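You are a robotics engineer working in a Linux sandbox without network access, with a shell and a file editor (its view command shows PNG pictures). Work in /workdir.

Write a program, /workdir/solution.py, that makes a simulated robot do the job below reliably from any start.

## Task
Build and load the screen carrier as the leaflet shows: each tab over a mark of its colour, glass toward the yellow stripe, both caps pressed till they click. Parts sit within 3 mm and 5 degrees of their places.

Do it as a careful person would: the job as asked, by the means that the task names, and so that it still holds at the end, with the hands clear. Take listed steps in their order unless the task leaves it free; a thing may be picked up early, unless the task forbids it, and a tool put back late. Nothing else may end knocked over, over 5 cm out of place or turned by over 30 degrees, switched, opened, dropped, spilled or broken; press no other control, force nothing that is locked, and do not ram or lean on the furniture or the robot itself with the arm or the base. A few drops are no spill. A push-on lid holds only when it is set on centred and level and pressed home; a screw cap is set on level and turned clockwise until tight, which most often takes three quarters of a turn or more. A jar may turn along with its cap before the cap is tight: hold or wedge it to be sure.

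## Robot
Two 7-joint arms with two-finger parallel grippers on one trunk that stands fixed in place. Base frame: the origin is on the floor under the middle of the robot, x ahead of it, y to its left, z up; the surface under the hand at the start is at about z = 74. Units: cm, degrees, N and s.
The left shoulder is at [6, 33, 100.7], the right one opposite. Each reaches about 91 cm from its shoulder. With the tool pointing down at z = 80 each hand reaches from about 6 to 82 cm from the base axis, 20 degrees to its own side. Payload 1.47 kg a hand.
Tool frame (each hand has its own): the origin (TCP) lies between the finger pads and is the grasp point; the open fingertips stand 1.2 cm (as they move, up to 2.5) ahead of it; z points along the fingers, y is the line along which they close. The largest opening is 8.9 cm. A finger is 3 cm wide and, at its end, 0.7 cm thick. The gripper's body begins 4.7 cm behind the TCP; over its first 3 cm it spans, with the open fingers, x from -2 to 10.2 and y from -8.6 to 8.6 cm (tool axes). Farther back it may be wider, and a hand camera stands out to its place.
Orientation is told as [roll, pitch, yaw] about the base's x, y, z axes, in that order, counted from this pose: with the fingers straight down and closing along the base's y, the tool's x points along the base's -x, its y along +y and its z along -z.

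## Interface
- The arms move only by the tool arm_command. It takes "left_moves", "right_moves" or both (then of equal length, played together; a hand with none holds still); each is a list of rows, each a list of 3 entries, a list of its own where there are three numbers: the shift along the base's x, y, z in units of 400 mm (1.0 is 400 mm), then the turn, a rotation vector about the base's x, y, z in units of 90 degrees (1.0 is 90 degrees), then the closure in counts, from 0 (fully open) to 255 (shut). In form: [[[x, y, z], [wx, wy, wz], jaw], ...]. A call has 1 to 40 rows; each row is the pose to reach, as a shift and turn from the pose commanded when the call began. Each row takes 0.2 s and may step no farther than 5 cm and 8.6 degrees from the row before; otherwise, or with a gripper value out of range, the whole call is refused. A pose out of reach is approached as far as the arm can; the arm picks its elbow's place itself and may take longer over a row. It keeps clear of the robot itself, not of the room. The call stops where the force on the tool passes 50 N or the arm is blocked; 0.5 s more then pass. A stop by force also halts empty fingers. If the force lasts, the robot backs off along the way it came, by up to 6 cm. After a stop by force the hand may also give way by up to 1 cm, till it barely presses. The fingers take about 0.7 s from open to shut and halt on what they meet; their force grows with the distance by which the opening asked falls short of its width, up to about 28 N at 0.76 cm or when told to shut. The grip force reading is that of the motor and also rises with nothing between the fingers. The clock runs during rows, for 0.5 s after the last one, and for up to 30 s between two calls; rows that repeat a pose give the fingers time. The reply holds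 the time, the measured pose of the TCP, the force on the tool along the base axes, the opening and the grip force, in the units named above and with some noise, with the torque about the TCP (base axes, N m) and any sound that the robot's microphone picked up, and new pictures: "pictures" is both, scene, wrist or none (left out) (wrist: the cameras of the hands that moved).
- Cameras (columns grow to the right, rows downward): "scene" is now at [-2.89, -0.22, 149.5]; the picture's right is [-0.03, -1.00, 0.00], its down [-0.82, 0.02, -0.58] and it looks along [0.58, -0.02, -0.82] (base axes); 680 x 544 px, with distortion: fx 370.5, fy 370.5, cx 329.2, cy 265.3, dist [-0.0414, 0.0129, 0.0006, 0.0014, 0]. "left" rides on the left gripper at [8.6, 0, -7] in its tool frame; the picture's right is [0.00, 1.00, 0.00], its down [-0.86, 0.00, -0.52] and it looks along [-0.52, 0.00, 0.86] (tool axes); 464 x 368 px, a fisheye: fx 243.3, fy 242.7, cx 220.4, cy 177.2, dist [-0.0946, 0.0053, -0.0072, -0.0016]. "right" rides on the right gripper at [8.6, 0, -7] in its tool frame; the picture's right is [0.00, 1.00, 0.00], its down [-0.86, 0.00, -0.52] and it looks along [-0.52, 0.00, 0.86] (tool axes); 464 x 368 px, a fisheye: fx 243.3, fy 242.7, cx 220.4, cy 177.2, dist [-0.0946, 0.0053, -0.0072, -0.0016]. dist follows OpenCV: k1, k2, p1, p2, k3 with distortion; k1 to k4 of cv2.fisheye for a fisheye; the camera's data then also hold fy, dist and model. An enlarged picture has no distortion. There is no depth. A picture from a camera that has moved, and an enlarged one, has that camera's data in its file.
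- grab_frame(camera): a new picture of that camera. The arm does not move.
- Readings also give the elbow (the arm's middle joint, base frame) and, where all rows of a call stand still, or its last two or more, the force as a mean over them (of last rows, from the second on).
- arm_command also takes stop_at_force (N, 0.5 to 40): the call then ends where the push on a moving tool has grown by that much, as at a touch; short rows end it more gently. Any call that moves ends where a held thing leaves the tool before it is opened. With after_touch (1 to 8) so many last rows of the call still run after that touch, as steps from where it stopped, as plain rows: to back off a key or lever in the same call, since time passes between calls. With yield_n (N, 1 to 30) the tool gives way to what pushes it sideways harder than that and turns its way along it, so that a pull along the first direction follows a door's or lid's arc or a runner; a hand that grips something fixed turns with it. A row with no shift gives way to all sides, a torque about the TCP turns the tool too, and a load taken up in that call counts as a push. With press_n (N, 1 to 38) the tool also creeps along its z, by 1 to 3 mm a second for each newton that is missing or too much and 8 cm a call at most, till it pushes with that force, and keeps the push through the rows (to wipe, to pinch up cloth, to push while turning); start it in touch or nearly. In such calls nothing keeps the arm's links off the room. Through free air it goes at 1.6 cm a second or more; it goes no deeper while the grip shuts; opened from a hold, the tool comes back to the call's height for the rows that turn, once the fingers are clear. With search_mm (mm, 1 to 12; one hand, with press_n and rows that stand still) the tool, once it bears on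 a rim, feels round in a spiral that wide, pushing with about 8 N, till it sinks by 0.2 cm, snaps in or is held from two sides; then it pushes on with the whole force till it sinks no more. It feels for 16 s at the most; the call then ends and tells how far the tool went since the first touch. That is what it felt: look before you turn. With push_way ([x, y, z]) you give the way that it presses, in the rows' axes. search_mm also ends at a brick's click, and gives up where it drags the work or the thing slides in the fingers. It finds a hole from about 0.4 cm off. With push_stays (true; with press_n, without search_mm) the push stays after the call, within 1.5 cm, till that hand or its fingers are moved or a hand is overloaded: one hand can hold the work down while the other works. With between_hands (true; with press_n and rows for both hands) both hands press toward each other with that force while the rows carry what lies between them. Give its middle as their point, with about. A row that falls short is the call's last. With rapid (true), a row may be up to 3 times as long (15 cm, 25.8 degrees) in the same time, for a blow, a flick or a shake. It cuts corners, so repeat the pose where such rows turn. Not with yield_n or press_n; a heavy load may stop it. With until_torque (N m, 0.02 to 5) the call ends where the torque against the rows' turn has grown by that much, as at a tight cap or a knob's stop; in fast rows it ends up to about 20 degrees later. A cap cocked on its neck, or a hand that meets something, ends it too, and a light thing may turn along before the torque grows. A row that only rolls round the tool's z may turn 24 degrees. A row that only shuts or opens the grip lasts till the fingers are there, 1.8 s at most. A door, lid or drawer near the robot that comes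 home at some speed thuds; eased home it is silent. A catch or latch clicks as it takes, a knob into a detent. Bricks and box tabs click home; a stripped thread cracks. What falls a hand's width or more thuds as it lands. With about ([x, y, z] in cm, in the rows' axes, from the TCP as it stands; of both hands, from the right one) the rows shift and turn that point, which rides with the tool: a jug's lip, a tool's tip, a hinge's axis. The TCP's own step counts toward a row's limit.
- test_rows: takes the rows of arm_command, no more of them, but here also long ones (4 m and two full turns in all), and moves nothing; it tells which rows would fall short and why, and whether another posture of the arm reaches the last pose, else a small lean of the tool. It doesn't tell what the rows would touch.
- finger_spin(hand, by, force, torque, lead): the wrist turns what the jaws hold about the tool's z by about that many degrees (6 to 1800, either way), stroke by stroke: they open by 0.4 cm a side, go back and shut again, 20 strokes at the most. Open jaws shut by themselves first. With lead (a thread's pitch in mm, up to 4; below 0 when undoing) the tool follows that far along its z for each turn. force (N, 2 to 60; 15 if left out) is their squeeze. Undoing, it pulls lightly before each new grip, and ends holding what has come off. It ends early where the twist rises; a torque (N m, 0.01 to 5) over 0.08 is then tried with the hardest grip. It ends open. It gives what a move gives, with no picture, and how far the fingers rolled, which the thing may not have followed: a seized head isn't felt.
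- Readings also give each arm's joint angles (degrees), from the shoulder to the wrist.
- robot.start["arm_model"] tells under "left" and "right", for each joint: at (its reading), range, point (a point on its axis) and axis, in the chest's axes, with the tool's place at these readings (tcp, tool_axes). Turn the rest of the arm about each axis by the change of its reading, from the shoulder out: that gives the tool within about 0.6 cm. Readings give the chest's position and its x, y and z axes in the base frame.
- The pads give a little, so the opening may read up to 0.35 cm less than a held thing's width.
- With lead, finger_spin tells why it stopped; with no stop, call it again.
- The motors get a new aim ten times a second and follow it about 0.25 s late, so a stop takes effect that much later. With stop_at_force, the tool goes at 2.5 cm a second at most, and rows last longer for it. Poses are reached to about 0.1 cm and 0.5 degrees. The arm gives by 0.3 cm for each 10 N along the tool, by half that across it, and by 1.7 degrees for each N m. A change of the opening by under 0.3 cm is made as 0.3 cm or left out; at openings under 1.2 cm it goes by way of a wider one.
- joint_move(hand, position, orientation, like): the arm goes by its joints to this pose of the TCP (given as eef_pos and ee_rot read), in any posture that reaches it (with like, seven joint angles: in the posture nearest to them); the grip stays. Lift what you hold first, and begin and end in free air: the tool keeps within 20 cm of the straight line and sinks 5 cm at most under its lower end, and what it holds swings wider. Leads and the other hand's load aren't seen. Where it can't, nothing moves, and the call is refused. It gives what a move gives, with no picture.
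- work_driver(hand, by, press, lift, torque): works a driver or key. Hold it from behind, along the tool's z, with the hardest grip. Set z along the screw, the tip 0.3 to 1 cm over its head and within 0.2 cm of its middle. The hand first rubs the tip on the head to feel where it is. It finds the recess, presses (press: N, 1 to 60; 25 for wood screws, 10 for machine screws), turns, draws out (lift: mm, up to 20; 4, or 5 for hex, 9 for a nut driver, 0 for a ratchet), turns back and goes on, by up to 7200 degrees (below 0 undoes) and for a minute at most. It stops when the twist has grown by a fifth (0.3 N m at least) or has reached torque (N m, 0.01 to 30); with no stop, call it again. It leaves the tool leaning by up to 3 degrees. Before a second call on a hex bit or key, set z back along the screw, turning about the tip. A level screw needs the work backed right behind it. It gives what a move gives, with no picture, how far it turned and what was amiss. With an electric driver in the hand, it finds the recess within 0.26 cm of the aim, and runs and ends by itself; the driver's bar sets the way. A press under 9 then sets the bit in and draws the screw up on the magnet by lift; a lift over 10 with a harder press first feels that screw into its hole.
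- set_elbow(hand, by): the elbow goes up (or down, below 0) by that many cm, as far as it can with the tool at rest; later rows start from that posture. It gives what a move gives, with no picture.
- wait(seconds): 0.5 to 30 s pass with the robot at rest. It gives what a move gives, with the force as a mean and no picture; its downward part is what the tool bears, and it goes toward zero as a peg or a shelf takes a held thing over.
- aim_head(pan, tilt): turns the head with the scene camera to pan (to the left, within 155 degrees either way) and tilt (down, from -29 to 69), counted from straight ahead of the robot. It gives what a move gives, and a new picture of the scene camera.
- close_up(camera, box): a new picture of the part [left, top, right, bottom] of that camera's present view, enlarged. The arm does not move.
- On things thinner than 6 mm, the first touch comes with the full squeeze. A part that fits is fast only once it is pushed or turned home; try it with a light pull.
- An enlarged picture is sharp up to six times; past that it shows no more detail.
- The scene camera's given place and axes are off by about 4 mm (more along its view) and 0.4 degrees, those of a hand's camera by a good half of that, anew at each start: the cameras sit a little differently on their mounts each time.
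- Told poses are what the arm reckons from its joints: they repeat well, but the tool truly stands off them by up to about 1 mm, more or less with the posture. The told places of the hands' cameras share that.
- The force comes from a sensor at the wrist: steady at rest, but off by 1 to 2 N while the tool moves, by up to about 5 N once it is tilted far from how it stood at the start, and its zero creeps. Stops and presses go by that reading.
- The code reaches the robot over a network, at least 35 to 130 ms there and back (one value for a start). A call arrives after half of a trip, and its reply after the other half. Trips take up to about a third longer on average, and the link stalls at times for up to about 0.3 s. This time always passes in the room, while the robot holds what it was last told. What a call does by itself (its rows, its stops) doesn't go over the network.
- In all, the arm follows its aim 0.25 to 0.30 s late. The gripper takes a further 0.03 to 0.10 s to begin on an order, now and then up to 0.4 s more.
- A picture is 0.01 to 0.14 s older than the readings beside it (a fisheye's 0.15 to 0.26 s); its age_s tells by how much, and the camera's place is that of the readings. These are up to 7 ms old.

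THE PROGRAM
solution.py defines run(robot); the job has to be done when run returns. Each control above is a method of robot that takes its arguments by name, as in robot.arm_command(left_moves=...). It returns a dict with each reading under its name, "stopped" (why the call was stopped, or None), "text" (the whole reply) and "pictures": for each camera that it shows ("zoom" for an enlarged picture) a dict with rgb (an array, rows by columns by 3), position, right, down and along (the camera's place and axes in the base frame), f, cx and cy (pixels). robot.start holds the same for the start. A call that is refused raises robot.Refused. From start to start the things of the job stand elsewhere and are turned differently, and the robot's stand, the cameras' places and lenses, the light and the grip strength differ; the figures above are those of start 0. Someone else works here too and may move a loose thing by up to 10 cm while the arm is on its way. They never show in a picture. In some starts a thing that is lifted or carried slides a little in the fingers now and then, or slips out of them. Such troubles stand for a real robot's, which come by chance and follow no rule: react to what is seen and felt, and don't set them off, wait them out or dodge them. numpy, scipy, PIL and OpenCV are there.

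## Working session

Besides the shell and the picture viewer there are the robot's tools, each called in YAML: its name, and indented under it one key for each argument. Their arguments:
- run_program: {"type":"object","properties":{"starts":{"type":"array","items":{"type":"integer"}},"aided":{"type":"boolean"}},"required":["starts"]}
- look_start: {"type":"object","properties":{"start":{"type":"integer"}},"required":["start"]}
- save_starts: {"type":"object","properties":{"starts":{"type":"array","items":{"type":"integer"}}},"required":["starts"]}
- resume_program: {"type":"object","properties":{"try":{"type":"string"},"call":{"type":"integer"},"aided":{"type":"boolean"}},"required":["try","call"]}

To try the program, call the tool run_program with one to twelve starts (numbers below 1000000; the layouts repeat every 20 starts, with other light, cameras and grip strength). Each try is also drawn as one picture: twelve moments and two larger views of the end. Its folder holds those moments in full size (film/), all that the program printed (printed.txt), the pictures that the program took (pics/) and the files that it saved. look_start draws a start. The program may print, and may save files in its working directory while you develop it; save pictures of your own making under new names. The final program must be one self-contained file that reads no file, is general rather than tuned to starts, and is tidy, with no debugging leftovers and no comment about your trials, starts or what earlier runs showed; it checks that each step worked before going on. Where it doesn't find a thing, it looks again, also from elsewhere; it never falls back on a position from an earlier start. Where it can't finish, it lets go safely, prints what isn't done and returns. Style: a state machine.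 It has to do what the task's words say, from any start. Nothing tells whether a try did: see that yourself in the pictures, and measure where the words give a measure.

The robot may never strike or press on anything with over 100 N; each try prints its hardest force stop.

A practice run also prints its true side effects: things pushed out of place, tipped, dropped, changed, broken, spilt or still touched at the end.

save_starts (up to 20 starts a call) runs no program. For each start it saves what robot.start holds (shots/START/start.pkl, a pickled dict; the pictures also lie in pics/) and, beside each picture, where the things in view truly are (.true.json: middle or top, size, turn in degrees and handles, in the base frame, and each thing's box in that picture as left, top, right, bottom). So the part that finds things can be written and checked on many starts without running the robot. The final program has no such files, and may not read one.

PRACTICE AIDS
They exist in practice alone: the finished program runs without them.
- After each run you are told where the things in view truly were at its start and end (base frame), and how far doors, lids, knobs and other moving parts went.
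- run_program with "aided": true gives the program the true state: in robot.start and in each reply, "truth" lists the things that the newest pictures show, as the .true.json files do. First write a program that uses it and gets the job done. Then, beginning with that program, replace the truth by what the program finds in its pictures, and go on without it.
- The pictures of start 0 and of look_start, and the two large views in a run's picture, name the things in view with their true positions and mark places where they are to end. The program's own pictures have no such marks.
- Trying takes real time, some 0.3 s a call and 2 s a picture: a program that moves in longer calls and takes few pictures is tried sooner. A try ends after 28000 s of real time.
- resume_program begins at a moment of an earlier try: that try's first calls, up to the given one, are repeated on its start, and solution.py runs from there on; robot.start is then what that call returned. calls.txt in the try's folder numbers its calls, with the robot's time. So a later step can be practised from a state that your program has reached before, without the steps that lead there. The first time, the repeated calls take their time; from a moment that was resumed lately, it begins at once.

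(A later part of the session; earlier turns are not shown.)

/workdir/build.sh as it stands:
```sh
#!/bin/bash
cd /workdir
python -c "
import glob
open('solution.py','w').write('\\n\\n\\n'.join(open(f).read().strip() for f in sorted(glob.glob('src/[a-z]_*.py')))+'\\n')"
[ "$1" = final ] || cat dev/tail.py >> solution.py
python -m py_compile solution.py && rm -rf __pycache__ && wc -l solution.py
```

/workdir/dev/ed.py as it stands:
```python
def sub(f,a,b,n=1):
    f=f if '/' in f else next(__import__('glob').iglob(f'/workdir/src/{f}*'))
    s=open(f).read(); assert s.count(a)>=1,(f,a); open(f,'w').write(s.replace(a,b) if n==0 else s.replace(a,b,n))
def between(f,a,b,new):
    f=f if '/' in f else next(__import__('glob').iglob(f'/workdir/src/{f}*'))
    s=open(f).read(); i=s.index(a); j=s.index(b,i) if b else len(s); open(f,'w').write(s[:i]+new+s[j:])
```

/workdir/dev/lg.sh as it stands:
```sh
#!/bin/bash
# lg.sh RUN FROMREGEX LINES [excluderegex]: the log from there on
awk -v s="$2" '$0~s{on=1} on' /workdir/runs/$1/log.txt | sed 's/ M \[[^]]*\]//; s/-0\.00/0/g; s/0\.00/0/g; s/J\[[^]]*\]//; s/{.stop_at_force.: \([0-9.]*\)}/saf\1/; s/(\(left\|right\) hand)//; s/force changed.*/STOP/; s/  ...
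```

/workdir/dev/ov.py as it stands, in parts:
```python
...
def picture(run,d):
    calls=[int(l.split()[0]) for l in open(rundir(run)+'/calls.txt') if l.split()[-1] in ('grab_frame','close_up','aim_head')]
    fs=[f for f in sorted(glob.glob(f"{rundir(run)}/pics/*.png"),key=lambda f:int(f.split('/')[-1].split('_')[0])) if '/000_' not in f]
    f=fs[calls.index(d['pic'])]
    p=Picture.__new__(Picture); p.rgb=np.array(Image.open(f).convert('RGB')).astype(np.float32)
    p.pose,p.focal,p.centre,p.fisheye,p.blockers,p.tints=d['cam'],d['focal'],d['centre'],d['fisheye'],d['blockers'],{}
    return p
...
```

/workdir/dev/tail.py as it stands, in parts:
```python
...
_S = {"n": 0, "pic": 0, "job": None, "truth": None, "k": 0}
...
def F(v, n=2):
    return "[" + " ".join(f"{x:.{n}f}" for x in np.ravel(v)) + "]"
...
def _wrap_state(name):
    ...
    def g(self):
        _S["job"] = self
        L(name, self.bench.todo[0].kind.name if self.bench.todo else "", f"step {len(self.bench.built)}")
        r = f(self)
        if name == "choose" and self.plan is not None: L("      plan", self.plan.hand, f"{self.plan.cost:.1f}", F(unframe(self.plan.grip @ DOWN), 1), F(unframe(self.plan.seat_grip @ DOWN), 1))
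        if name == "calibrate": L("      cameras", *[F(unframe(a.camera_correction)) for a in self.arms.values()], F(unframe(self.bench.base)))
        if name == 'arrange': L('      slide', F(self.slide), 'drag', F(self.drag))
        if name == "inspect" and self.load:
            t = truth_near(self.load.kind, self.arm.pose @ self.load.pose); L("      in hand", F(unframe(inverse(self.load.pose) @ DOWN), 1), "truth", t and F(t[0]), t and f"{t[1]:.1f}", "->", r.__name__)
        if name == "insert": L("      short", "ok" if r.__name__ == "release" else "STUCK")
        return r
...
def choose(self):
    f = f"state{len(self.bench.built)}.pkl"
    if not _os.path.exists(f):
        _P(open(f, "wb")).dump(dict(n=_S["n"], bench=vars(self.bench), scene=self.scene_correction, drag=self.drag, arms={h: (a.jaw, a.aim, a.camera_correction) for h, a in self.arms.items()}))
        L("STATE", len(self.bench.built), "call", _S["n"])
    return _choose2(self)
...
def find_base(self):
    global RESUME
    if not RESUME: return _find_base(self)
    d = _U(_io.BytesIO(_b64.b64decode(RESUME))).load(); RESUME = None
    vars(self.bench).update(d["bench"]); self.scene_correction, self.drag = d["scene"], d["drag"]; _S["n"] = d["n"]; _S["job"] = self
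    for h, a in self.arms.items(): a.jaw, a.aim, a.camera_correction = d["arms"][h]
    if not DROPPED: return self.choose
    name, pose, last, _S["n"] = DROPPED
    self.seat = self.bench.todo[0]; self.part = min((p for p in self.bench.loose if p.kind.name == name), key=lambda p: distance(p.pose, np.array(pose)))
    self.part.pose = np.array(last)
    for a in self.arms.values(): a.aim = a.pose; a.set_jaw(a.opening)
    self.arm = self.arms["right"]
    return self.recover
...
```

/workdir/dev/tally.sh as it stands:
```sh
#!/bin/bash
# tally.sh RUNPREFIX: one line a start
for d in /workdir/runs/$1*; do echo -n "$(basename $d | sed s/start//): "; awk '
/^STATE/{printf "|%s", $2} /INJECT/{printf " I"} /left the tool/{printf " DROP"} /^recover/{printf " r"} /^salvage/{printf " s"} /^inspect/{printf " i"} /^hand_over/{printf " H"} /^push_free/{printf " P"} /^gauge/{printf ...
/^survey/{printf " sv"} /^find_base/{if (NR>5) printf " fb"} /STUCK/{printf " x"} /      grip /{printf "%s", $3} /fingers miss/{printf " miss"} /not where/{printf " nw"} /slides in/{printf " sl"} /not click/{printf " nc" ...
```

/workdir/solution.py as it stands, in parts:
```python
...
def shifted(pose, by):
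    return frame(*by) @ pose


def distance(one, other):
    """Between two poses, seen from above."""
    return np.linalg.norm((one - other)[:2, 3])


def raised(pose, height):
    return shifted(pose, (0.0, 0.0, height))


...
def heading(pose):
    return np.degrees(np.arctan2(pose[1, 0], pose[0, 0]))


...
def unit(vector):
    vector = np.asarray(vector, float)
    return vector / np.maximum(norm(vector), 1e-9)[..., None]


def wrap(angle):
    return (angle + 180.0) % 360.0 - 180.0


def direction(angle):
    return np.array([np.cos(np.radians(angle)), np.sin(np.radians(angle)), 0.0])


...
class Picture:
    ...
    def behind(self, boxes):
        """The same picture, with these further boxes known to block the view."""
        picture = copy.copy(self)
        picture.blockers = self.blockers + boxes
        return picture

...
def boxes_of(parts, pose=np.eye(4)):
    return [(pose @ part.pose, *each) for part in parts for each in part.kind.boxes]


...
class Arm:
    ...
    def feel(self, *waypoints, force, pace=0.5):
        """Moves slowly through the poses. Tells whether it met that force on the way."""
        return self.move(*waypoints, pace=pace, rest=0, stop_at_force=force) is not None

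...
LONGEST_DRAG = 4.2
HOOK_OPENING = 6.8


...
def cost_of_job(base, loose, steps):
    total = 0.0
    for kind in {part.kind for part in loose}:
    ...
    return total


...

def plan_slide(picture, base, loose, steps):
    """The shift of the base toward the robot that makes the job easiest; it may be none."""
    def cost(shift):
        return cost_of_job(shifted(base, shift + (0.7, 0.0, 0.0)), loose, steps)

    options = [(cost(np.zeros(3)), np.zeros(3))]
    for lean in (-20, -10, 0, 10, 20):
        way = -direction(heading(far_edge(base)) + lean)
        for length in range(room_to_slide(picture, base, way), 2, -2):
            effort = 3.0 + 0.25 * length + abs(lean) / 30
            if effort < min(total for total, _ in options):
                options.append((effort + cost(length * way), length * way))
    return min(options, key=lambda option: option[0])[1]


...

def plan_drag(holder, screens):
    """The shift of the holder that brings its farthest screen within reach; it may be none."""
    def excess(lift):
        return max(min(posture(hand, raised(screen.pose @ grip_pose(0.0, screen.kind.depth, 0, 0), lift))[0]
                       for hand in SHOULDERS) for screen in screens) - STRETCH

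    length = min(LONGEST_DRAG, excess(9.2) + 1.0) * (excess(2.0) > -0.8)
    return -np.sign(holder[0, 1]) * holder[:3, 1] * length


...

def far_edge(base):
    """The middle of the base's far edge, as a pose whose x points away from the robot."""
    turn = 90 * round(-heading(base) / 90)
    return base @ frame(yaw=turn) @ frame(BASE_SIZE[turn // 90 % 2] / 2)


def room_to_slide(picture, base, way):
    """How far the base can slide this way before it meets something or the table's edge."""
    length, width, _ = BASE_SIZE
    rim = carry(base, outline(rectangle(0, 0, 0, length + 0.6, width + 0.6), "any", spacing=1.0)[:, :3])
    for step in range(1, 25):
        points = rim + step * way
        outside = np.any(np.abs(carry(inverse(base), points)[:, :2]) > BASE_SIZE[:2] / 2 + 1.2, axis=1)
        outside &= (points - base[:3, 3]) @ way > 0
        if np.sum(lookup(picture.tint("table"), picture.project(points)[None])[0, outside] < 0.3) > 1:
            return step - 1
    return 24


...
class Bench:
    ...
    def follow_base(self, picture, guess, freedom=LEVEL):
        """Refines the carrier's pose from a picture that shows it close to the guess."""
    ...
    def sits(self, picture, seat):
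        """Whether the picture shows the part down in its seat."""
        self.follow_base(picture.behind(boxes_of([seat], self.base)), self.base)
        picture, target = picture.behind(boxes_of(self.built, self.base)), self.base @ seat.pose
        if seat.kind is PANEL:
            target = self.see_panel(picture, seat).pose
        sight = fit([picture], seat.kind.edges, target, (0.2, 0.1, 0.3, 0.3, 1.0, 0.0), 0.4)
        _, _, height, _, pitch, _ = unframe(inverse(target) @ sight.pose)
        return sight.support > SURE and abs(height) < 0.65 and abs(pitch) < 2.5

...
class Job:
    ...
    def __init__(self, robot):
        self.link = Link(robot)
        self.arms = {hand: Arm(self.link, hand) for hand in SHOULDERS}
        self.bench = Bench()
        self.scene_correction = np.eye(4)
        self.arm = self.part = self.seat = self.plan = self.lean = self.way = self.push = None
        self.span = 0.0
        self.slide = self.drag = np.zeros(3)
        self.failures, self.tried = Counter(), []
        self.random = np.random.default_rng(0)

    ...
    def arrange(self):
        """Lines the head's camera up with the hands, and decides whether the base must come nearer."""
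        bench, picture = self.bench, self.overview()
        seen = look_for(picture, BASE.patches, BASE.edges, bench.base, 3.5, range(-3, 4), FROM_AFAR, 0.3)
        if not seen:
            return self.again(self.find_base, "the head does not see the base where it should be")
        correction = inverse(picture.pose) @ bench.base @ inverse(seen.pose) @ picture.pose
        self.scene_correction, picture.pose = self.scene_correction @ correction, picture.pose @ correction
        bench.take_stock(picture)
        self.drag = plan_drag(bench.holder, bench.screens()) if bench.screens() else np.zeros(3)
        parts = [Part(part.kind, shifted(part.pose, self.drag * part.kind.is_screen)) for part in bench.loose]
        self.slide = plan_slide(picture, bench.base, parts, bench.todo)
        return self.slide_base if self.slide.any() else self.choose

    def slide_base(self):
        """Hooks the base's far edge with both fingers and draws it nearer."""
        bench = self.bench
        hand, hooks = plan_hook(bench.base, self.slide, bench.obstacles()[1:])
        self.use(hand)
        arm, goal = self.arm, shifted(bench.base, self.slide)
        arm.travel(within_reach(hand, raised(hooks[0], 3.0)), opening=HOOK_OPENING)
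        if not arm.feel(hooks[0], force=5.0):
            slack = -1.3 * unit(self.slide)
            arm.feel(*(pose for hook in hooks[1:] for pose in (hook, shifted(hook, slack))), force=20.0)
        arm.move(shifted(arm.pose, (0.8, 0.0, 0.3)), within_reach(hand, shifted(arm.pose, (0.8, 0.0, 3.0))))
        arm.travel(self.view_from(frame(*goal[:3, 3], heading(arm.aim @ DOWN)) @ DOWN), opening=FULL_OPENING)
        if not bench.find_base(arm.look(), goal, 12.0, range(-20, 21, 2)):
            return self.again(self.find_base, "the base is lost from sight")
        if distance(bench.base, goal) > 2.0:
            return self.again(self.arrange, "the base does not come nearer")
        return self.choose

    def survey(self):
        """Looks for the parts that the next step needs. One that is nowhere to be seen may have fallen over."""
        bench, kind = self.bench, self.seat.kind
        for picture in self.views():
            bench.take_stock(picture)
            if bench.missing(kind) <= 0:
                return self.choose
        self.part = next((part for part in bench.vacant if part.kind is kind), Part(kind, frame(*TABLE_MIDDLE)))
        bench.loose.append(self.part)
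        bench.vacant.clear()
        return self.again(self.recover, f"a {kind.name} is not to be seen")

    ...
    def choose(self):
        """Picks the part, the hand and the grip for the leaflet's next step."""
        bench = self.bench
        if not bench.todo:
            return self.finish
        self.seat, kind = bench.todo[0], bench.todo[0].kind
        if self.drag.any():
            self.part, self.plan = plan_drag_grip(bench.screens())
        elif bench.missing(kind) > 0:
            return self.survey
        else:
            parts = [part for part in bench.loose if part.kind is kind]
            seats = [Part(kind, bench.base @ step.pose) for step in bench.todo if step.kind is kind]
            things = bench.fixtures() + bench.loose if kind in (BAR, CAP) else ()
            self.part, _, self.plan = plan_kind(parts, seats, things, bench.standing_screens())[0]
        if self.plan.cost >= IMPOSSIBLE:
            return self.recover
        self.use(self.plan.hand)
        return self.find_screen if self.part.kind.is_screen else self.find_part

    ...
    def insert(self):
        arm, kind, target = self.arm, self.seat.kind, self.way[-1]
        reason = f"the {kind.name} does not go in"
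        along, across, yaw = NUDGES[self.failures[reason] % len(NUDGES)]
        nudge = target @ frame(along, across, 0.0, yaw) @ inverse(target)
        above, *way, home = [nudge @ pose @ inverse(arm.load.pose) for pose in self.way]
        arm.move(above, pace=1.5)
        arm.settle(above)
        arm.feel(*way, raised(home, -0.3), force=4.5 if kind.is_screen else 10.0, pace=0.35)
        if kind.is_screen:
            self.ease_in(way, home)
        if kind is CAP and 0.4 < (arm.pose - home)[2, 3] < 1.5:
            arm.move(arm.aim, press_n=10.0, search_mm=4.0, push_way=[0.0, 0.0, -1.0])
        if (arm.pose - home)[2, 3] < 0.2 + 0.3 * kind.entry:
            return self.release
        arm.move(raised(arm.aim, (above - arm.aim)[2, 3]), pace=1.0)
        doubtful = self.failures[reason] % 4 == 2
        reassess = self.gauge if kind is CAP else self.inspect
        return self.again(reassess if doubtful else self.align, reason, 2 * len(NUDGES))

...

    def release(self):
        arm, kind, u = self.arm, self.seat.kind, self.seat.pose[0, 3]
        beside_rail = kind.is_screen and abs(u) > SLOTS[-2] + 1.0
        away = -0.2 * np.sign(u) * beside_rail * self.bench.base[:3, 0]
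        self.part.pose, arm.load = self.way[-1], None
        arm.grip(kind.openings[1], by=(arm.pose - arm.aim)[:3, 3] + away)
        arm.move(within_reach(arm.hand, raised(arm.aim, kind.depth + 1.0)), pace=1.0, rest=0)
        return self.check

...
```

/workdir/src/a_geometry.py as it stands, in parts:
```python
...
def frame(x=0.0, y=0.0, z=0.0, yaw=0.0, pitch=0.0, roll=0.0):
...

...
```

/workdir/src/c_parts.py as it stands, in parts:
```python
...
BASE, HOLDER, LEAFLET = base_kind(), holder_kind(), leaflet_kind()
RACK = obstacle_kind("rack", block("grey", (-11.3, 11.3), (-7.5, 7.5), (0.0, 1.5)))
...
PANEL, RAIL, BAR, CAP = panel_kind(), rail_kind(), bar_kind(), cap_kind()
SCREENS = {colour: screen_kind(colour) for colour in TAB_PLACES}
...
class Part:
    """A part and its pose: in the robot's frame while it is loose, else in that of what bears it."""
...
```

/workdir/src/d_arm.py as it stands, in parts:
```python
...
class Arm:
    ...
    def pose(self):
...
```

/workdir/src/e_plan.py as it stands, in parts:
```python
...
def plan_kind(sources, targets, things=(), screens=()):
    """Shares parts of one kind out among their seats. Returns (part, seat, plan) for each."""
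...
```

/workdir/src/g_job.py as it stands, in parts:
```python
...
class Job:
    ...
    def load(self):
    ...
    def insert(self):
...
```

```bash
cd /workdir && sed -n 205,275p src/c_parts.py; cat dev/mod.py; cat > dev/t_far.py <<'EOF'
import sys, glob, pickle, re; sys.path.insert(0,'/workdir/dev')
from mod import *
import mod
KINDS={k.name:k for k in [BASE, HOLDER, PANEL, RAIL, BAR, CAP, *SCREENS.values(), RACK, LEAFLET]}
class U(pickle.Unpickler):
    def persistent_load(self, p): return KINDS[p[1]] if p[0] == "kind" else Part(KINDS[p[1]], p[2])
for d in sorted(glob.glob('runs/05[02]_start10*')):
    b=U(open(d+'/state0.pkl','rb')).load()['bench']
    line=next(l for l in open(d+'/log.txt') if 'cameras' in l); x,y,z,yaw=map(float,line.split('[')[-1].split()[:4])
    parts=[p for p in b['loose'] if p.kind is PANEL]
    out=[]
    for dx in (0,5,10):
        base=frame(x+dx,y,74,yaw)
        seats=[Part(PANEL,base@s.pose) for s in b['todo'] if s.kind is PANEL]
        out.append(' '.join(f"{p.cost:6.1f}{p.hand[0]}" for *_,p in plan_kind(parts,seats)))
    print(d[-4:],f"{x:.0f} {y:4.0f} {yaw:5.0f} rack {parts[0].pose[0,3]:.0f} {parts[0].pose[1,3]:4.0f}",' | '.join(out))
EOF
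python dev/t_far.py
```

```text
def leaflet_kind():
    """The leaflet's board, told by the two large drawings at its foot. It leans back."""
    paper = (-18.0, -14.2, -5.8, -2.0, 2.0, 5.0, 15.5, 18.0)
    patches = [patch("dark", 2.0, 0.0, (-12.5, -11.0, -9.0, -7.5, 9.0, 10.5), (2.2, 4.0, 6.0)),
               patch("dark", -2.0, 0.0, paper, (2.2, 4.0, 6.0)),
               patch("table", -2.0, 0.0, paper, (0.6, 4.0, 6.0)),
               patch("table", 1.0, 0.0, paper, -1.5)]
    patches = [(tint, weight, carry(LEAFLET_LEAN, points).round(2)) for tint, weight, points in patches]
    return Kind("leaflet", (0.0, 42.0, 0.0), 0.0, patches, np.zeros((0, 16)),
                [("any", *box(6.5, 0, 0, 33.0, 10.0, 42.0))], [box(5.0, 0, 0, 33.0, 10.0, 42.0)])


def obstacle_kind(name, *blocks):
    """A thing that is only known as an obstacle; its first block encloses it."""
    return Kind(name, (0.0, 0.0, 0.0), 0.0, [], np.zeros((0, 16)), list(blocks), [blocks[0][1:]])


BASE, HOLDER, LEAFLET = base_kind(), holder_kind(), leaflet_kind()
RACK = obstacle_kind("rack", block("grey", (-11.3, 11.3), (-7.5, 7.5), (0.0, 1.5)))
GROUND = obstacle_kind("table", block("plain", (-200, 200), (-200, 200), (TABLE - 50, TABLE)),
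                       block("table", (38, 100), (-59, 59), (TABLE - 50, TABLE + 0.01)))
PANEL, RAIL, BAR, CAP = panel_kind(), rail_kind(), bar_kind(), cap_kind()
SCREENS = {colour: screen_kind(colour) for colour in TAB_PLACES}


@dataclass(eq=False)
class Part:
    """A part and its pose: in the robot's frame while it is loose, else in that of what bears it."""
    kind: Kind
    pose: np.ndarray


def boxes_of(parts, pose=np.eye(4)):
    return [(pose @ part.pose, *each) for part in parts for each in part.kind.boxes]


def blocks_of(parts):
    return [(part.pose, *each) for part in parts for each in part.kind.blocks]


def edges_of(parts):
    return np.vstack([moved_edges(part.kind.edges, part.pose) for part in parts])


def patches_of(parts):
    return [(tint, weight, carry(part.pose, points).round(2))
            for part in parts for tint, weight, points in part.kind.patches]


def screens_in_holder(picture, holder):
    """Reads each slot's colour and which way its screen faces from the tabs."""
    screens = []
    for slot, turn, kind in itertools.product(HOLDER_SLOTS, (0, 180), SCREENS.values()):
        pose = frame(0.0, slot, kind.rest, turn)
        tint, _, points = kind.patches[0]
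        share = lookup(picture.tint(tint), picture.project(carry(holder @ pose, points))[None]).mean()
        screens.append((share, Part(kind, pose)))
    best = [max(screens[k:k + 6], key=lambda pair: pair[0]) for k in range(0, len(screens), 6)]
    return [part for share, part in best if share > 0.25]


def leaflet_steps():
    """The parts in the leaflet's order, each with its pose in the finished carrier."""
    return ([Part(PANEL, frame(0, 8.35, 7.13, 180)), Part(PANEL, frame(0, -8.35, 7.13))]
            + [Part(RAIL, frame(u, 0, 9.3, 90)) for u in (PIN_SPACING, -PIN_SPACING)]
            + [Part(SCREENS[colour], frame(u, 0, 9.0, 90))
               for u, colour in zip(SLOTS[::-1], SLOT_COLOURS[::-1])]
            + [Part(BAR, frame(0, 0, 10.3))]
            + [Part(CAP, frame(u, 0, 12.0)) for u in (PIN_SPACING, -PIN_SPACING)])


import glob
exec(''.join(open(f).read() for f in sorted(glob.glob('/workdir/src/[a-f]_*.py'))))
1000 50   -5     7 rack 46   18    0.0l    0.0l |    0.0l    0.0l |    0.0l    0.4r
1001 59   -8     2 rack 56   18    0.0l    0.9l |    0.0l    0.9r |    0.4l    0.9r
1002 58    4  -179 rack 64   36    0.2l    0.0l |    0.4l    0.0l |    1.2l    0.0l
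1003 58  -10    -0 rack 57   12    0.0l    0.4r |    0.0l    0.4r |    0.8r    0.4r
1004 56   -5    15 rack 63   26    0.0l    0.0l |    0.0l    1.9l |    0.0l  232.1l
1005 58   -1   -12 rack 58   23    0.0l    1.0l |    0.0l    1.3l |    0.0l    2.3l
1006 55   -7  -168 rack 49   17    0.0l    0.0l |    0.4r    0.0l |    0.4r    0.0l
1007 60    9    88 rack 63   38    0.0l    0.0l |    0.0l    0.7l |    0.0l  411.2l
1008 67    1    -9 rack 65   31    0.0l    1.6l |    0.4l    3.2l |    1.2l    4.0l
1009 59    5    -1 rack 62   31    0.0l    0.4l |    0.0l    0.6l |    0.0l    1.4l
1010 69    3     7 rack 70   29    0.0l    1.7l |    0.0l  435.9l |    0.8l  859.5l
1011 66   -4    16 rack 69   20    0.0l  345.5l |    0.0l  726.9l |    0.4l 1122.6l
1012 65   12   -99 rack 71   41    0.0l |    0.0l |    0.0l
1013 49   -5   -91 rack 43   20    0.0l    0.0l |    0.0l    0.0l |    0.4r    0.0l
1014 66   -2     5 rack 66   27    0.0l    1.8l |    0.0l  220.0l |    0.4l  558.7l
1015 59    5    -2 rack 56   32    0.0l    0.4l |    0.0l    0.6l |    0.0l    1.2l
1016 70   -7  -177 rack 62   21  249.1l    0.4l |  576.3r    1.5l |  890.8r    2.1r
1017 49    2   -99 rack 53   32    0.0l    0.0l |    0.0l    0.0l |    0.0l    0.0l
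1018 54   10   179 rack 60   38    0.5l    0.0l |    0.8l    0.0l |    1.0l    0.0l
1019 54   -1    89 rack 64   29    0.0l    0.0l |    0.0l    0.0l |    0.0l    2.5l
```

```bash
cd /workdir && awk '/^check/{c=$0; want=1; next} want&&/ group sup/{ if ($5<0.6) print FILENAME, c, $0; n++; want=0} END{print n}' runs/05[0235]*/log.txt runs/061*/log.txt | cut -c1-200 | tail -20
```

```text
877
```

```bash
cd /workdir && cat > /tmp/e.py <<'EOF'
import sys; sys.path.insert(0,'/workdir/dev')
from ed import *
sub('e_plan','HOOK_OPENING = 6.8\n','')
between('e_plan','def plan_slide(','def plan_drag(','''def plan_berth(picture, base, loose, steps):
    """The pose of the base that makes the job easiest: where it stands, or nearer to the robot."""
    def cost(pose):
        return cost_of_job(shifted(pose, (0.7, 0.0, 0.0)), loose, steps)

    options = [(cost(base), base)]
    for lean in (-20, -10, 0, 10, 20):
        way = -direction(wrap(4 * heading(base)) / 4 + lean)
        for length in range(room_to_slide(picture, base, way), 2, -2):
            effort, berth = 3.0 + 0.25 * length + abs(lean) / 30, shifted(base, length * way)
            if effort < min(total for total, _ in options):
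                options.append((effort + cost(berth), berth))
    return min(options, key=lambda option: option[0])[1]


def plan_first_panel(panels, steps, base, berth):
    """The panel, seat and plan to begin with. The other panel will find the base in its berth."""
    options = []
    for first, second in itertools.permutations(steps):
        seats = [Part(PANEL, base @ first.pose), Part(PANEL, berth @ second.pose)]
        (panel, _, plan), (_, _, later) = plan_kind(panels, seats)
        options.append((plan.cost + later.cost, panel, first, plan))
    return min(options, key=lambda option: option[0])[1:]


''')
between('e_plan','def far_edge(','def room_to_slide(','')
sub('g_job','''self.lean = self.way = self.push = None
        self.span = 0.0
        self.slide = self.drag = np.zeros(3)''','''self.lean = self.way = self.push = self.berth = None
        self.span, self.drag = 0.0, np.zeros(3)''')
between('g_job','        self.slide = plan_slide(','    def survey(','''        self.berth = plan_berth(picture, bench.base, parts, bench.todo)
        return self.choose

''')
sub('g_job','''            return self.survey
        else:
            parts = [part for part in bench.loose if part.kind is kind]
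            seats''','''            return self.survey
        elif not bench.built:
            self.part, self.seat, self.plan = plan_first_panel(parts, bench.todo[:2], bench.base, self.berth)
        else:
            seats''')
sub('g_job','''bench.todo[0], bench.todo[0].kind
''','''bench.todo[0], bench.todo[0].kind
        parts = [part for part in bench.loose if part.kind is kind]
''')
sub('g_job','''0.3 * kind.entry:
            return self.release
''','''0.3 * kind.entry:
            return self.slide_base if kind is PANEL and distance(self.bench.base, self.berth) > 2.0 else self.release
''')
sub('g_job','''    def release(self):''','''    def slide_base(self):
        """Draws the base to its berth by the panel, which stands in its groove and has a little play there."""
        arm, bench, start = self.arm, self.bench, self.arm.pose
        slide = (self.berth - bench.base)[:3, 3]
        end = shifted(start, slide)
        with suppress(Dropped):
            arm.feel(raised(start, 0.15), raised(shifted(end, 0.15 * unit(slide)), 0.15), end, force=10.0)
        moved = (arm.pose - start)[:3, 3] * (1, 1, 0)
        bench.base, self.way = shifted(bench.base, moved), [shifted(pose, moved) for pose in self.way]
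        return self.release

    def release(self):''')
sub('f_bench','''        self.follow_base(picture.behind(boxes_of([seat], self.base)), self.base)
''','''        beyond = picture.behind(boxes_of([seat], self.base))
        if not self.follow_base(beyond, self.base):
            self.find_base(beyond, self.base, 12.0, range(-10, 11, 2))
''')
sub('/workdir/dev/tail.py',"F(self.slide)","F((self.berth - self.bench.base)[:3, 3])")
sub('/workdir/dev/tail.py','''"ok" if r.__name__ == "release" else''','''"ok" if r.__name__ in ("release", "slide_base") else''')
sub('/workdir/dev/tail.py',"drag=self.drag, arms","drag=self.drag, berth=self.berth, arms")
sub('/workdir/dev/tail.py','''_S["n"] = d["n"]; _S["job"] = self''','''_S["n"] = d["n"]; _S["job"] = self; self.berth = d.get("berth", self.bench.base)''')
EOF
python /tmp/e.py && awk 'length>120{print FILENAME": "FNR}' src/*.py; ./build.sh; echo "STOP_AFTER = 4" >> solution.py
```

```text
2783 solution.py
```

run_program:
  starts: [1048,1050,1051,1052,1054,1056]

```text
start 1048: the program ran to its end; ended at 205 s after 113 calls; force stops 0; side effects: none; picture: runs/063_start1048/film.png
truly, at the start (base frame, cm): carrier base middle [67.1, 1.0, 74.8], turned -99.0 degrees; ribbed side panel middle [65.3, 30.8, 77.8], turned -105.0 degrees; notched cross rail middle [63.5, 23.8, 77.3], turned -15.0 degrees; ribbed side panel middle [64.4, 27.1, 77.8], turned -105.0 degrees; notched cross rail middle [62.5, 20.1, 77.3], turned -15.0 degrees; keeper bar middle [67.8, 45.4, 74.5], turned 67.0 degrees; green-tabbed screen middle [69.6, -23.1, 78.9], turned -84.0 degrees; green-tabbed screen middle [60.9, -23.9, 78.9], turned -84.0 degrees; green-tabbed screen middle [75.3, -22.5, 78.9], turned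 96.0 degrees; purple-tabbed screen middle [58.0, -24.2, 79.0], turned -84.0 degrees; purple-tabbed screen middle [66.7, -23.4, 79.0], turned 96.0 degrees; red-tabbed screen middle [63.8, -23.7, 79.1], turned -84.0 degrees; red-tabbed screen middle [72.5, -22.8, 79.1], turned -84.0 degrees; locking cap middle [61.4, -41.5, 74.8], turned 20.0 degrees; locking cap middle [50.4, -22.5, 74.8], turned -123.0 degrees; slotted panel holder middle [64.0, 25.6, 74.7], turned -105.0 degrees
truly, at the end (base frame, cm): carrier base middle [59.7, 2.1, 74.8], turned -98.0 degrees; ribbed side panel middle [60.9, 10.3, 77.9], turned -98.0 degrees; notched cross rail middle [69.1, 0.8, 82.6], turned -98.0 degrees; ribbed side panel middle [58.5, -6.2, 77.9], turned 82.0 degrees; notched cross rail middle [50.4, 3.4, 82.6], turned 82.0 degrees; keeper bar middle [67.8, 45.4, 74.5], turned 67.0 degrees; green-tabbed screen middle [69.6, -23.1, 78.9], turned -84.0 degrees; green-tabbed screen middle [60.9, -23.9, 78.9], turned -84.0 degrees; green-tabbed screen middle [75.3, -22.5, 78.9], turned 96.0 degrees; purple-tabbed screen middle [58.0, -24.2, 79.0], turned -84.0 degrees; purple-tabbed screen middle [66.7, -23.4, 79.0], turned 96.0 degrees; red-tabbed screen middle [63.8, -23.7, 79.1], turned -84.0 degrees; red-tabbed screen middle [72.5, -22.8, 79.1], turned -84.0 degrees; locking cap middle [61.4, -41.5, 74.8], turned 20.0 degrees; locking cap middle [50.4, -22.5, 74.8], turned -123.0 degrees; slotted panel holder middle [64.0, 25.6, 74.7], turned -105.0 degrees

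start 1050: the program ran to its end; ended at 221 s after 120 calls; force stops 0; side effects: none; picture: runs/063_start1050/film.png
truly, at the start (base frame, cm): carrier base middle [68.7, 2.7, 74.8], turned -83.0 degrees; ribbed side panel middle [70.4, 29.5, 77.8], turned -91.0 degrees; notched cross rail middle [70.2, 22.2, 77.3], turned -1.0 degrees; ribbed side panel middle [70.3, 25.7, 77.8], turned -91.0 degrees; notched cross rail middle [70.2, 18.4, 77.3], turned -1.0 degrees; keeper bar middle [64.6, 41.9, 74.5], turned 95.0 degrees; green-tabbed screen middle [73.8, -22.2, 78.9], turned -82.0 degrees; green-tabbed screen middle [65.2, -23.4, 78.9], turned -82.0 degrees; green-tabbed screen middle [79.6, -21.4, 78.9], turned 98.0 degrees; purple-tabbed screen middle [62.3, -23.8, 79.0], turned -82.0 degrees; purple-tabbed screen middle [70.9, -22.6, 79.0], turned 98.0 degrees; red-tabbed screen middle [68.1, -23.0, 79.1], turned -82.0 degrees; red-tabbed screen middle [76.7, -21.8, 79.1], turned -82.0 degrees; locking cap middle [53.1, -20.0, 74.8], turned -131.0 degrees; locking cap middle [64.2, -45.6, 74.8], turned 26.0 degrees; slotted screen holder middle [70.9, -22.6, 75.1], turned -82.0 degrees
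truly, at the end (base frame, cm): carrier base middle [59.5, 1.7, 74.8], turned -82.0 degrees; ribbed side panel middle [58.4, 9.9, 77.9], turned -82.0 degrees; notched cross rail middle [68.8, 2.8, 82.6], turned 98.0 degrees; ribbed side panel middle [60.6, -6.6, 77.9], turned 98.0 degrees; notched cross rail middle [50.2, 0.4, 82.6], turned 97.0 degrees; keeper bar middle [64.6, 41.9, 74.5], turned 95.0 degrees; green-tabbed screen middle [70.3, -22.8, 78.9], turned -83.0 degrees; green-tabbed screen middle [61.7, -23.9, 78.9], turned -83.0 degrees; green-tabbed screen middle [76.1, -22.0, 78.9], turned 97.0 degrees; purple-tabbed screen middle [58.5, -24.5, 79.0], turned -83.0 degrees; purple-tabbed screen middle [67.4, -23.2, 79.0], turned 97.0 degrees; red-tabbed screen middle [64.6, -23.6, 79.1], turned -83.0 degrees; red-tabbed screen middle [73.2, -22.4, 79.1], turned -83.0 degrees; locking cap middle [53.1, -20.0, 74.8], turned -131.0 degrees; locking cap middle [64.2, -45.6, 74.8], turned 26.0 degrees; slotted screen holder middle [67.4, -23.2, 75.1], turned -83.0 degrees

start 1051: the program ran to its end; ended at 323 s after 150 calls; force stops 0; side effects: none; picture: runs/063_start1051/film.png
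truly, at the start (base frame, cm): carrier base middle [65.8, -4.4, 74.8], turned -74.0 degrees; ribbed side panel middle [68.8, 23.6, 77.8], turned -88.0 degrees; notched cross rail middle [69.0, 16.3, 77.3], turned 2.0 degrees; ribbed side panel middle [68.9, 19.8, 77.8], turned -88.0 degrees; notched cross rail middle [69.2, 12.5, 77.3], turned 2.0 degrees; keeper bar middle [60.3, 41.5, 74.5], turned -137.0 degrees; green-tabbed screen middle [73.8, -30.2, 78.9], turned -92.0 degrees; green-tabbed screen middle [65.2, -29.8, 78.9], turned -92.0 degrees; green-tabbed screen middle [79.6, -30.4, 78.9], turned 88.0 degrees; purple-tabbed screen middle [62.3, -29.7, 79.0], turned -92.0 degrees; purple-tabbed screen middle [71.0, -30.1, 79.0], turned 88.0 degrees; red-tabbed screen middle [68.1, -29.9, 79.1], turned -92.0 degrees; red-tabbed screen middle [76.7, -30.3, 79.1], turned -92.0 degrees; locking cap middle [73.4, -45.0, 74.8], turned -8.0 degrees; locking cap middle [56.5, -32.9, 74.8], turned 32.0 degrees; slotted screen holder middle [71.0, -30.1, 75.1], turned -92.0 degrees
truly, at the end (base frame, cm): carrier base middle [60.6, -3.7, 74.8], turned -75.0 degrees; ribbed side panel middle [62.8, -11.7, 77.9], turned 105.0 degrees; notched cross rail middle [69.7, -1.2, 82.6], turned -75.0 degrees; ribbed side panel middle [58.5, 4.3, 77.9], turned -75.0 degrees; notched cross rail middle [51.6, -6.2, 82.6], turned -75.0 degrees; keeper bar middle [60.3, 41.5, 74.5], turned -137.0 degrees; green-tabbed screen middle [70.5, -30.1, 78.9], turned -93.0 degrees; green-tabbed screen middle [61.5, -29.7, 78.9], turned -93.0 degrees; green-tabbed screen middle [76.0, -30.4, 78.9], turned 87.0 degrees; purple-tabbed screen middle [58.6, -29.6, 79.0], turned -93.0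 degrees; purple-tabbed screen middle [67.3, -30.0, 79.0], turned 87.0 degrees; red-tabbed screen middle [64.4, -29.8, 79.1], turned -93.0 degrees; red-tabbed screen middle [73.4, -30.2, 79.1], turned -93.0 degrees; locking cap middle [73.4, -45.0, 74.8], turned -8.0 degrees; locking cap middle [55.6, -32.9, 74.8], turned 31.0 degrees; slotted screen holder middle [67.5, -30.0, 75.1], turned -93.0 degrees

start 1052: the program ran to its end; ended at 208 s after 114 calls; force stops 0; side effects: none; picture: runs/063_start1052/film.png
truly, at the start (base frame, cm): carrier base middle [65.4, 11.5, 74.8], turned 171.0 degrees; ribbed side panel middle [71.6, 41.5, 77.8], turned -92.0 degrees; notched cross rail middle [71.3, 34.2, 77.3], turned -2.0 degrees; ribbed side panel middle [71.4, 37.7, 77.8], turned -92.0 degrees; notched cross rail middle [71.2, 30.4, 77.3], turned -2.0 degrees; keeper bar middle [66.1, 56.9, 74.5], turned -31.0 degrees; green-tabbed screen middle [72.0, -15.6, 78.9], turned -99.0 degrees; green-tabbed screen middle [63.4, -14.2, 78.9], turned -99.0 degrees; green-tabbed screen middle [77.7, -16.5, 78.9], turned 81.0 degrees; purple-tabbed screen middle [60.5, -13.8, 79.0], turned -99.0 degrees; purple-tabbed screen middle [69.1, -15.1, 79.0], turned 81.0 degrees; red-tabbed screen middle [66.2, -14.7, 79.1], turned -99.0 degrees; red-tabbed screen middle [74.8, -16.0, 79.1], turned -99.0 degrees; locking cap middle [87.5, -15.6, 74.8], turned 68.0 degrees; locking cap middle [66.2, -29.4, 74.8], turned 106.0 degrees
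truly, at the end (base frame, cm): carrier base middle [59.2, 10.5, 74.8], turned 172.0 degrees; ribbed side panel middle [51.0, 11.7, 77.9], turned -8.0 degrees; notched cross rail middle [57.8, 1.3, 82.6], turned -8.0 degrees; ribbed side panel middle [67.4, 9.3, 77.9], turned 172.0 degrees; notched cross rail middle [60.6, 19.9, 82.6], turned -8.0 degrees; keeper bar middle [66.1, 56.9, 74.5], turned -31.0 degrees; green-tabbed screen middle [68.4, -15.0, 78.9], turned -99.0 degrees; green-tabbed screen middle [60.1, -13.7, 78.9], turned -99.0 degrees; green-tabbed screen middle [74.4, -16.0, 78.9], turned 81.0 degrees; purple-tabbed screen middle [57.0, -13.3, 79.1], turned -99.0 degrees; purple-tabbed screen middle [65.5, -14.6, 79.0], turned 81.0 degrees; red-tabbed screen middle [62.7, -14.1, 79.1], turned -99.0 degrees; red-tabbed screen middle [71.6, -15.5, 79.1], turned -99.0 degrees; locking cap middle [87.5, -15.6, 74.8], turned 68.0 degrees; locking cap middle [66.2, -29.4, 74.8], turned 106.0 degrees; slotted panel holder middle [71.4, 36.0, 74.7], turned -92.0 degrees

start 1054: the program ran to its end; ended at 203 s after 112 calls; force stops 0; side effects: none; picture: runs/063_start1054/film.png
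truly, at the start (base frame, cm): carrier base middle [65.8, -2.2, 74.8], turned -85.0 degrees; ribbed side panel middle [66.2, 27.2, 77.8], turned -91.0 degrees; notched cross rail middle [66.0, 19.9, 77.3], turned -1.0 degrees; ribbed side panel middle [66.1, 23.4, 77.8], turned -91.0 degrees; notched cross rail middle [65.9, 16.1, 77.3], turned -1.0 degrees; keeper bar middle [59.9, 43.4, 74.5], turned -98.0 degrees; green-tabbed screen middle [68.2, -26.8, 78.9], turned -83.0 degrees; green-tabbed screen middle [59.6, -27.9, 78.9], turned -83.0 degrees; green-tabbed screen middle [74.0, -26.2, 78.9], turned 97.0 degrees; purple-tabbed screen middle [56.7, -28.2, 79.0], turned -83.0 degrees; purple-tabbed screen middle [65.3, -27.2, 79.0], turned 97.0 degrees; red-tabbed screen middle [62.5, -27.5, 79.1], turned -83.0 degrees; red-tabbed screen middle [71.1, -26.5, 79.1], turned -83.0 degrees; locking cap middle [64.8, -44.7, 74.8], turned -76.0 degrees; locking cap middle [55.7, -42.3, 74.8], turned 50.0 degrees
truly, at the end (base frame, cm): carrier base middle [58.4, -2.8, 74.8], turned -85.0 degrees; ribbed side panel middle [57.6, 5.5, 77.9], turned -85.0 degrees; notched cross rail middle [49.1, -3.7, 82.6], turned -84.0 degrees; ribbed side panel middle [59.2, -11.1, 77.9], turned 95.0 degrees; notched cross rail middle [67.8, -1.9, 82.6], turned -84.0 degrees; keeper bar middle [59.9, 43.4, 74.5], turned -98.0 degrees; green-tabbed screen middle [68.2, -26.8, 78.9], turned -83.0 degrees; green-tabbed screen middle [59.6, -27.9, 78.9], turned -83.0 degrees; green-tabbed screen middle [74.0, -26.2, 78.9], turned 97.0 degrees; purple-tabbed screen middle [56.7, -28.2, 79.0], turned -83.0 degrees; purple-tabbed screen middle [65.3, -27.2, 79.0], turned 97.0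 degrees; red-tabbed screen middle [62.5, -27.5, 79.1], turned -83.0 degrees; red-tabbed screen middle [71.1, -26.5, 79.1], turned -83.0 degrees; locking cap middle [64.8, -44.7, 74.8], turned -76.0 degrees; locking cap middle [55.7, -42.3, 74.8], turned 50.0 degrees; slotted screen holder middle [65.3, -27.2, 75.1], turned -83.0 degrees

start 1056: the program ran to its end; ended at 289 s after 137 calls; force stops 0; side effects: none; picture: runs/063_start1056/film.png
truly, at the start (base frame, cm): carrier base middle [70.3, -6.6, 74.8], turned 93.0 degrees; ribbed side panel middle [62.5, 21.1, 77.8], turned -99.0 degrees; notched cross rail middle [61.4, 13.9, 77.3], turned -9.0 degrees; ribbed side panel middle [61.9, 17.3, 77.8], turned -99.0 degrees; notched cross rail middle [60.8, 10.1, 77.3], turned -9.0 degrees; keeper bar middle [73.6, 29.6, 74.5], turned 89.0 degrees; green-tabbed screen middle [64.0, -29.5, 78.9], turned -86.0 degrees; green-tabbed screen middle [55.3, -30.1, 78.9], turned -86.0 degrees; green-tabbed screen middle [69.7, -29.1, 78.9], turned 94.0 degrees; purple-tabbed screen middle [52.4, -30.3, 79.0], turned -86.0 degrees; purple-tabbed screen middle [61.1, -29.7, 79.0], turned 94.0 degrees; red-tabbed screen middle [58.2, -29.9, 79.1], turned -86.0 degrees; red-tabbed screen middle [66.9, -29.3, 79.1], turned -86.0 degrees; locking cap middle [70.9, -44.6, 74.8], turned 162.0 degrees; locking cap middle [91.6, -39.2, 74.8], turned 37.0 degrees; slotted panel holder middle [61.7, 15.8, 74.7], turned -99.0 degrees
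truly, at the end (base frame, cm): carrier base middle [58.9, -7.4, 74.8], turned 93.0 degrees; ribbed side panel middle [58.5, 1.0, 77.9], turned -87.0 degrees; notched cross rail middle [49.6, -7.8, 82.6], turned -87.0 degrees; ribbed side panel middle [59.4, -15.7, 77.9], turned 93.0 degrees; notched cross rail middle [68.3, -6.9, 82.6], turned -87.0 degrees; keeper bar middle [73.6, 29.6, 74.5], turned 89.0 degrees; green-tabbed screen middle [64.0, -29.5, 78.9], turned -86.0 degrees; green-tabbed screen middle [55.3, -30.1, 78.9], turned -86.0 degrees; green-tabbed screen middle [69.7, -29.1, 78.9], turned 94.0 degrees; purple-tabbed screen middle [52.4, -30.3, 79.0], turned -86.0 degrees; purple-tabbed screen middle [61.1, -29.7, 79.0], turned 94.0 degrees; red-tabbed screen middle [58.2, -29.9, 79.1], turned -86.0 degrees; red-tabbed screen middle [66.9, -29.3, 79.1], turned -86.0 degrees; locking cap middle [91.6, -39.2, 74.8], turned 37.0 degrees; slotted panel holder middle [62.2, 18.8, 74.7], turned -99.0 degrees; slotted screen holder middle [61.1, -29.7, 75.1], turned -86.0 degrees
```

```bash
cd /workdir && dev/tally.sh 063; for s in 1048 1050 1051 1052 1054 1056; do echo "== $s"; grep -h " slide \[" runs/063_start$s/log.txt; dev/lg.sh 063_start$s '^slide_base' 9 | grep -v "panel sup"; done
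```

```text
063_1048: |1 nw|4
063_1050: |4
063_1051: |1 r sc8.7 i H i|4
063_1052: |4
063_1054: |4
063_1056: |1 r sc3.9 i|2 nw|3 nw|4
== 1048
      slide [-7.91 1.18 0.00] drag [-0.00 -0.00 -0.00]
slide_base side panel step 0
 #54 l n20 [65.58 9.74 81.32] [0.0 0.5 172.4] F [-0.7 0.5 -1.9] o 1.11 saf10.0 row 10 : STOP
release side panel step 0
 #55 l n2 [65.65 9.71 81.28] [0.1 0.1 171.6] F [-0.2 0.1 -0.2] o 2.04 
 #56 l n5 [65.67 9.70 85.52] [0.1 0.2 171.6] F [0.1 -0.1 -0.2] o 2.04 
check side panel step 0
 fit17 pic58 group sup 0.95 of 276 moved [0.25 0 0 1.34 0 0] at [64.70 1.43 74.00 -7.04] 
== 1050
      slide [-9.93 -1.19 0.00] drag [-4.16 -0.58 -0.00]
slide_base side panel step 0
 #63 l n24 [66.31 10.85 80.66] [0.1 0.1 -172.1] F [-1.6 0.0 -0.9] o 1.1 saf10.0 row 8 : STOP
release side panel step 0
 #64 l n2 [66.42 10.83 80.67] [0.1 0.1 -172.6] F [0.5 -0.1 0.1] o 2.05 
 #65 l n5 [66.43 10.87 84.84] [0.0 0.1 -172.6] F [0.4 -0.1 -0.3] o 2.05 
check side panel step 0
 #66 l n4 [66.43 10.85 89.22] [0.0 0.0 -172.6] F [0.5 -0.4 -0.3] o 8.89 
 fit19 pic67 group sup 0.97 of 274 moved [0.21 -0.02 0 1.42 0 0] at [67.50 2.59 74.00 8.48] 
== 1051
      slide [-5.98 0.45 0.00] drag [-4.20 0.15 -0.00]
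slide_base side panel step 0
 #64 l n16 [62.25 3.90 80.74] [0.2 0.6 -163.7] F [-1.3 1.2 -1.3] o 1.12 saf10.0 row 8 : STOP
release side panel step 0
 #65 l n2 [62.38 3.91 80.76] [0.0 0.2 -164.2] F [0.0 0.0 -0.2] o 2.05 
 #66 l n5 [62.31 3.92 84.98] [0.0 0.2 -164.2] F [0.0 0.0 -0.5] o 2.05 
check side panel step 0
 #67 l n4 [62.28 3.93 89.20] [0.1 0.3 -164.2] F [0.0 0.0 -0.2] o 8.89 
 fit19 pic68 group sup 0.96 of 277 moved [0.20 0.06 0 1.12 0 0] at [64.60 -4.12 74.00 16.71] 
== 1052
      slide [-6.87 -1.34 0.00] drag [-4.14 0.73 -0.00]
slide_base side panel step 0
 #60 l n18 [54.20 12.21 80.69] [0.1 0.3 -98.5] F [-2.5 0.3 -0.1] o 1.12 saf10.0 row 11 : STOP
release side panel step 0
 #61 l n2 [54.31 12.19 80.69] [-0.4 0.2 -99.0] F [-0.1 0.1 -0.1] o 2.04 
 #62 l n5 [54.40 12.26 84.91] [-0.4 0.2 -99.0] F [-0.2 0.3 0.1] o 2.04 
check side panel step 0
 #63 l n4 [54.28 12.25 89.17] [0.0 0.1 -99.0] F [-0.2 0.4 0.1] o 8.87 
 fit19 pic64 group sup 1.00 of 290 moved [-0.12 -0.02 0 0.69 0 0] at [62.46 10.94 74.00 -98.22] 
== 1054
      slide [-7.97 -0.73 0.00] drag [0.00 0.00 0.00]
slide_base side panel step 0
 #54 l n19 [63.64 5.99 80.64] [-0.1 0.1 -174.2] F [-2.8 1.3 -0.4] o 1.12 saf10.0 row 7 : STOP
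release side panel step 0
 #55 l n2 [63.76 5.98 80.64] [-0.1 0.1 -174.7] F [0.2 0.4 -0.1] o 2.05 
 #56 l n5 [63.71 5.98 84.82] [-0.1 0.1 -174.7] F [0.1 0.3 -0.5] o 2.05 
check side panel step 0
 fit17 pic58 group sup 0.93 of 274 moved [0.19 0 0 1.08 0 0] at [64.53 -2.22 74.00 6.41] 
== 1056
      slide [-11.98 -0.67 0.00] drag [0.00 0.00 0.00]
slide_base side panel step 0
 #54 l n27 [67.66 1.71 81.02] [0.2 10.4 -176.1] F [-2.4 0.0 -1.5] o 1.12 saf10.0 row 7 : STOP
release side panel step 0
 #55 l n2 [67.77 1.89 81.22] [0.2 10.9 -176.0] F [0.0 0.3 -0.6] o 2.04 
 #56 l n5 [67.80 1.89 85.49] [0.2 10.9 -176.0] F [-0.5 -0.3 -0.3] o 2.04 
check side panel step 0
 #57 l n4 [67.77 1.86 89.42] [0.3 11.0 -176.0] F [-0.6 -0.1 -0.2] o 8.87 
 fit17 pic58 group sup 1.00 of 283 moved [-0.22 0 0 1.35 0 0] at [68.84 -6.49 74.00 -175.36] 
```

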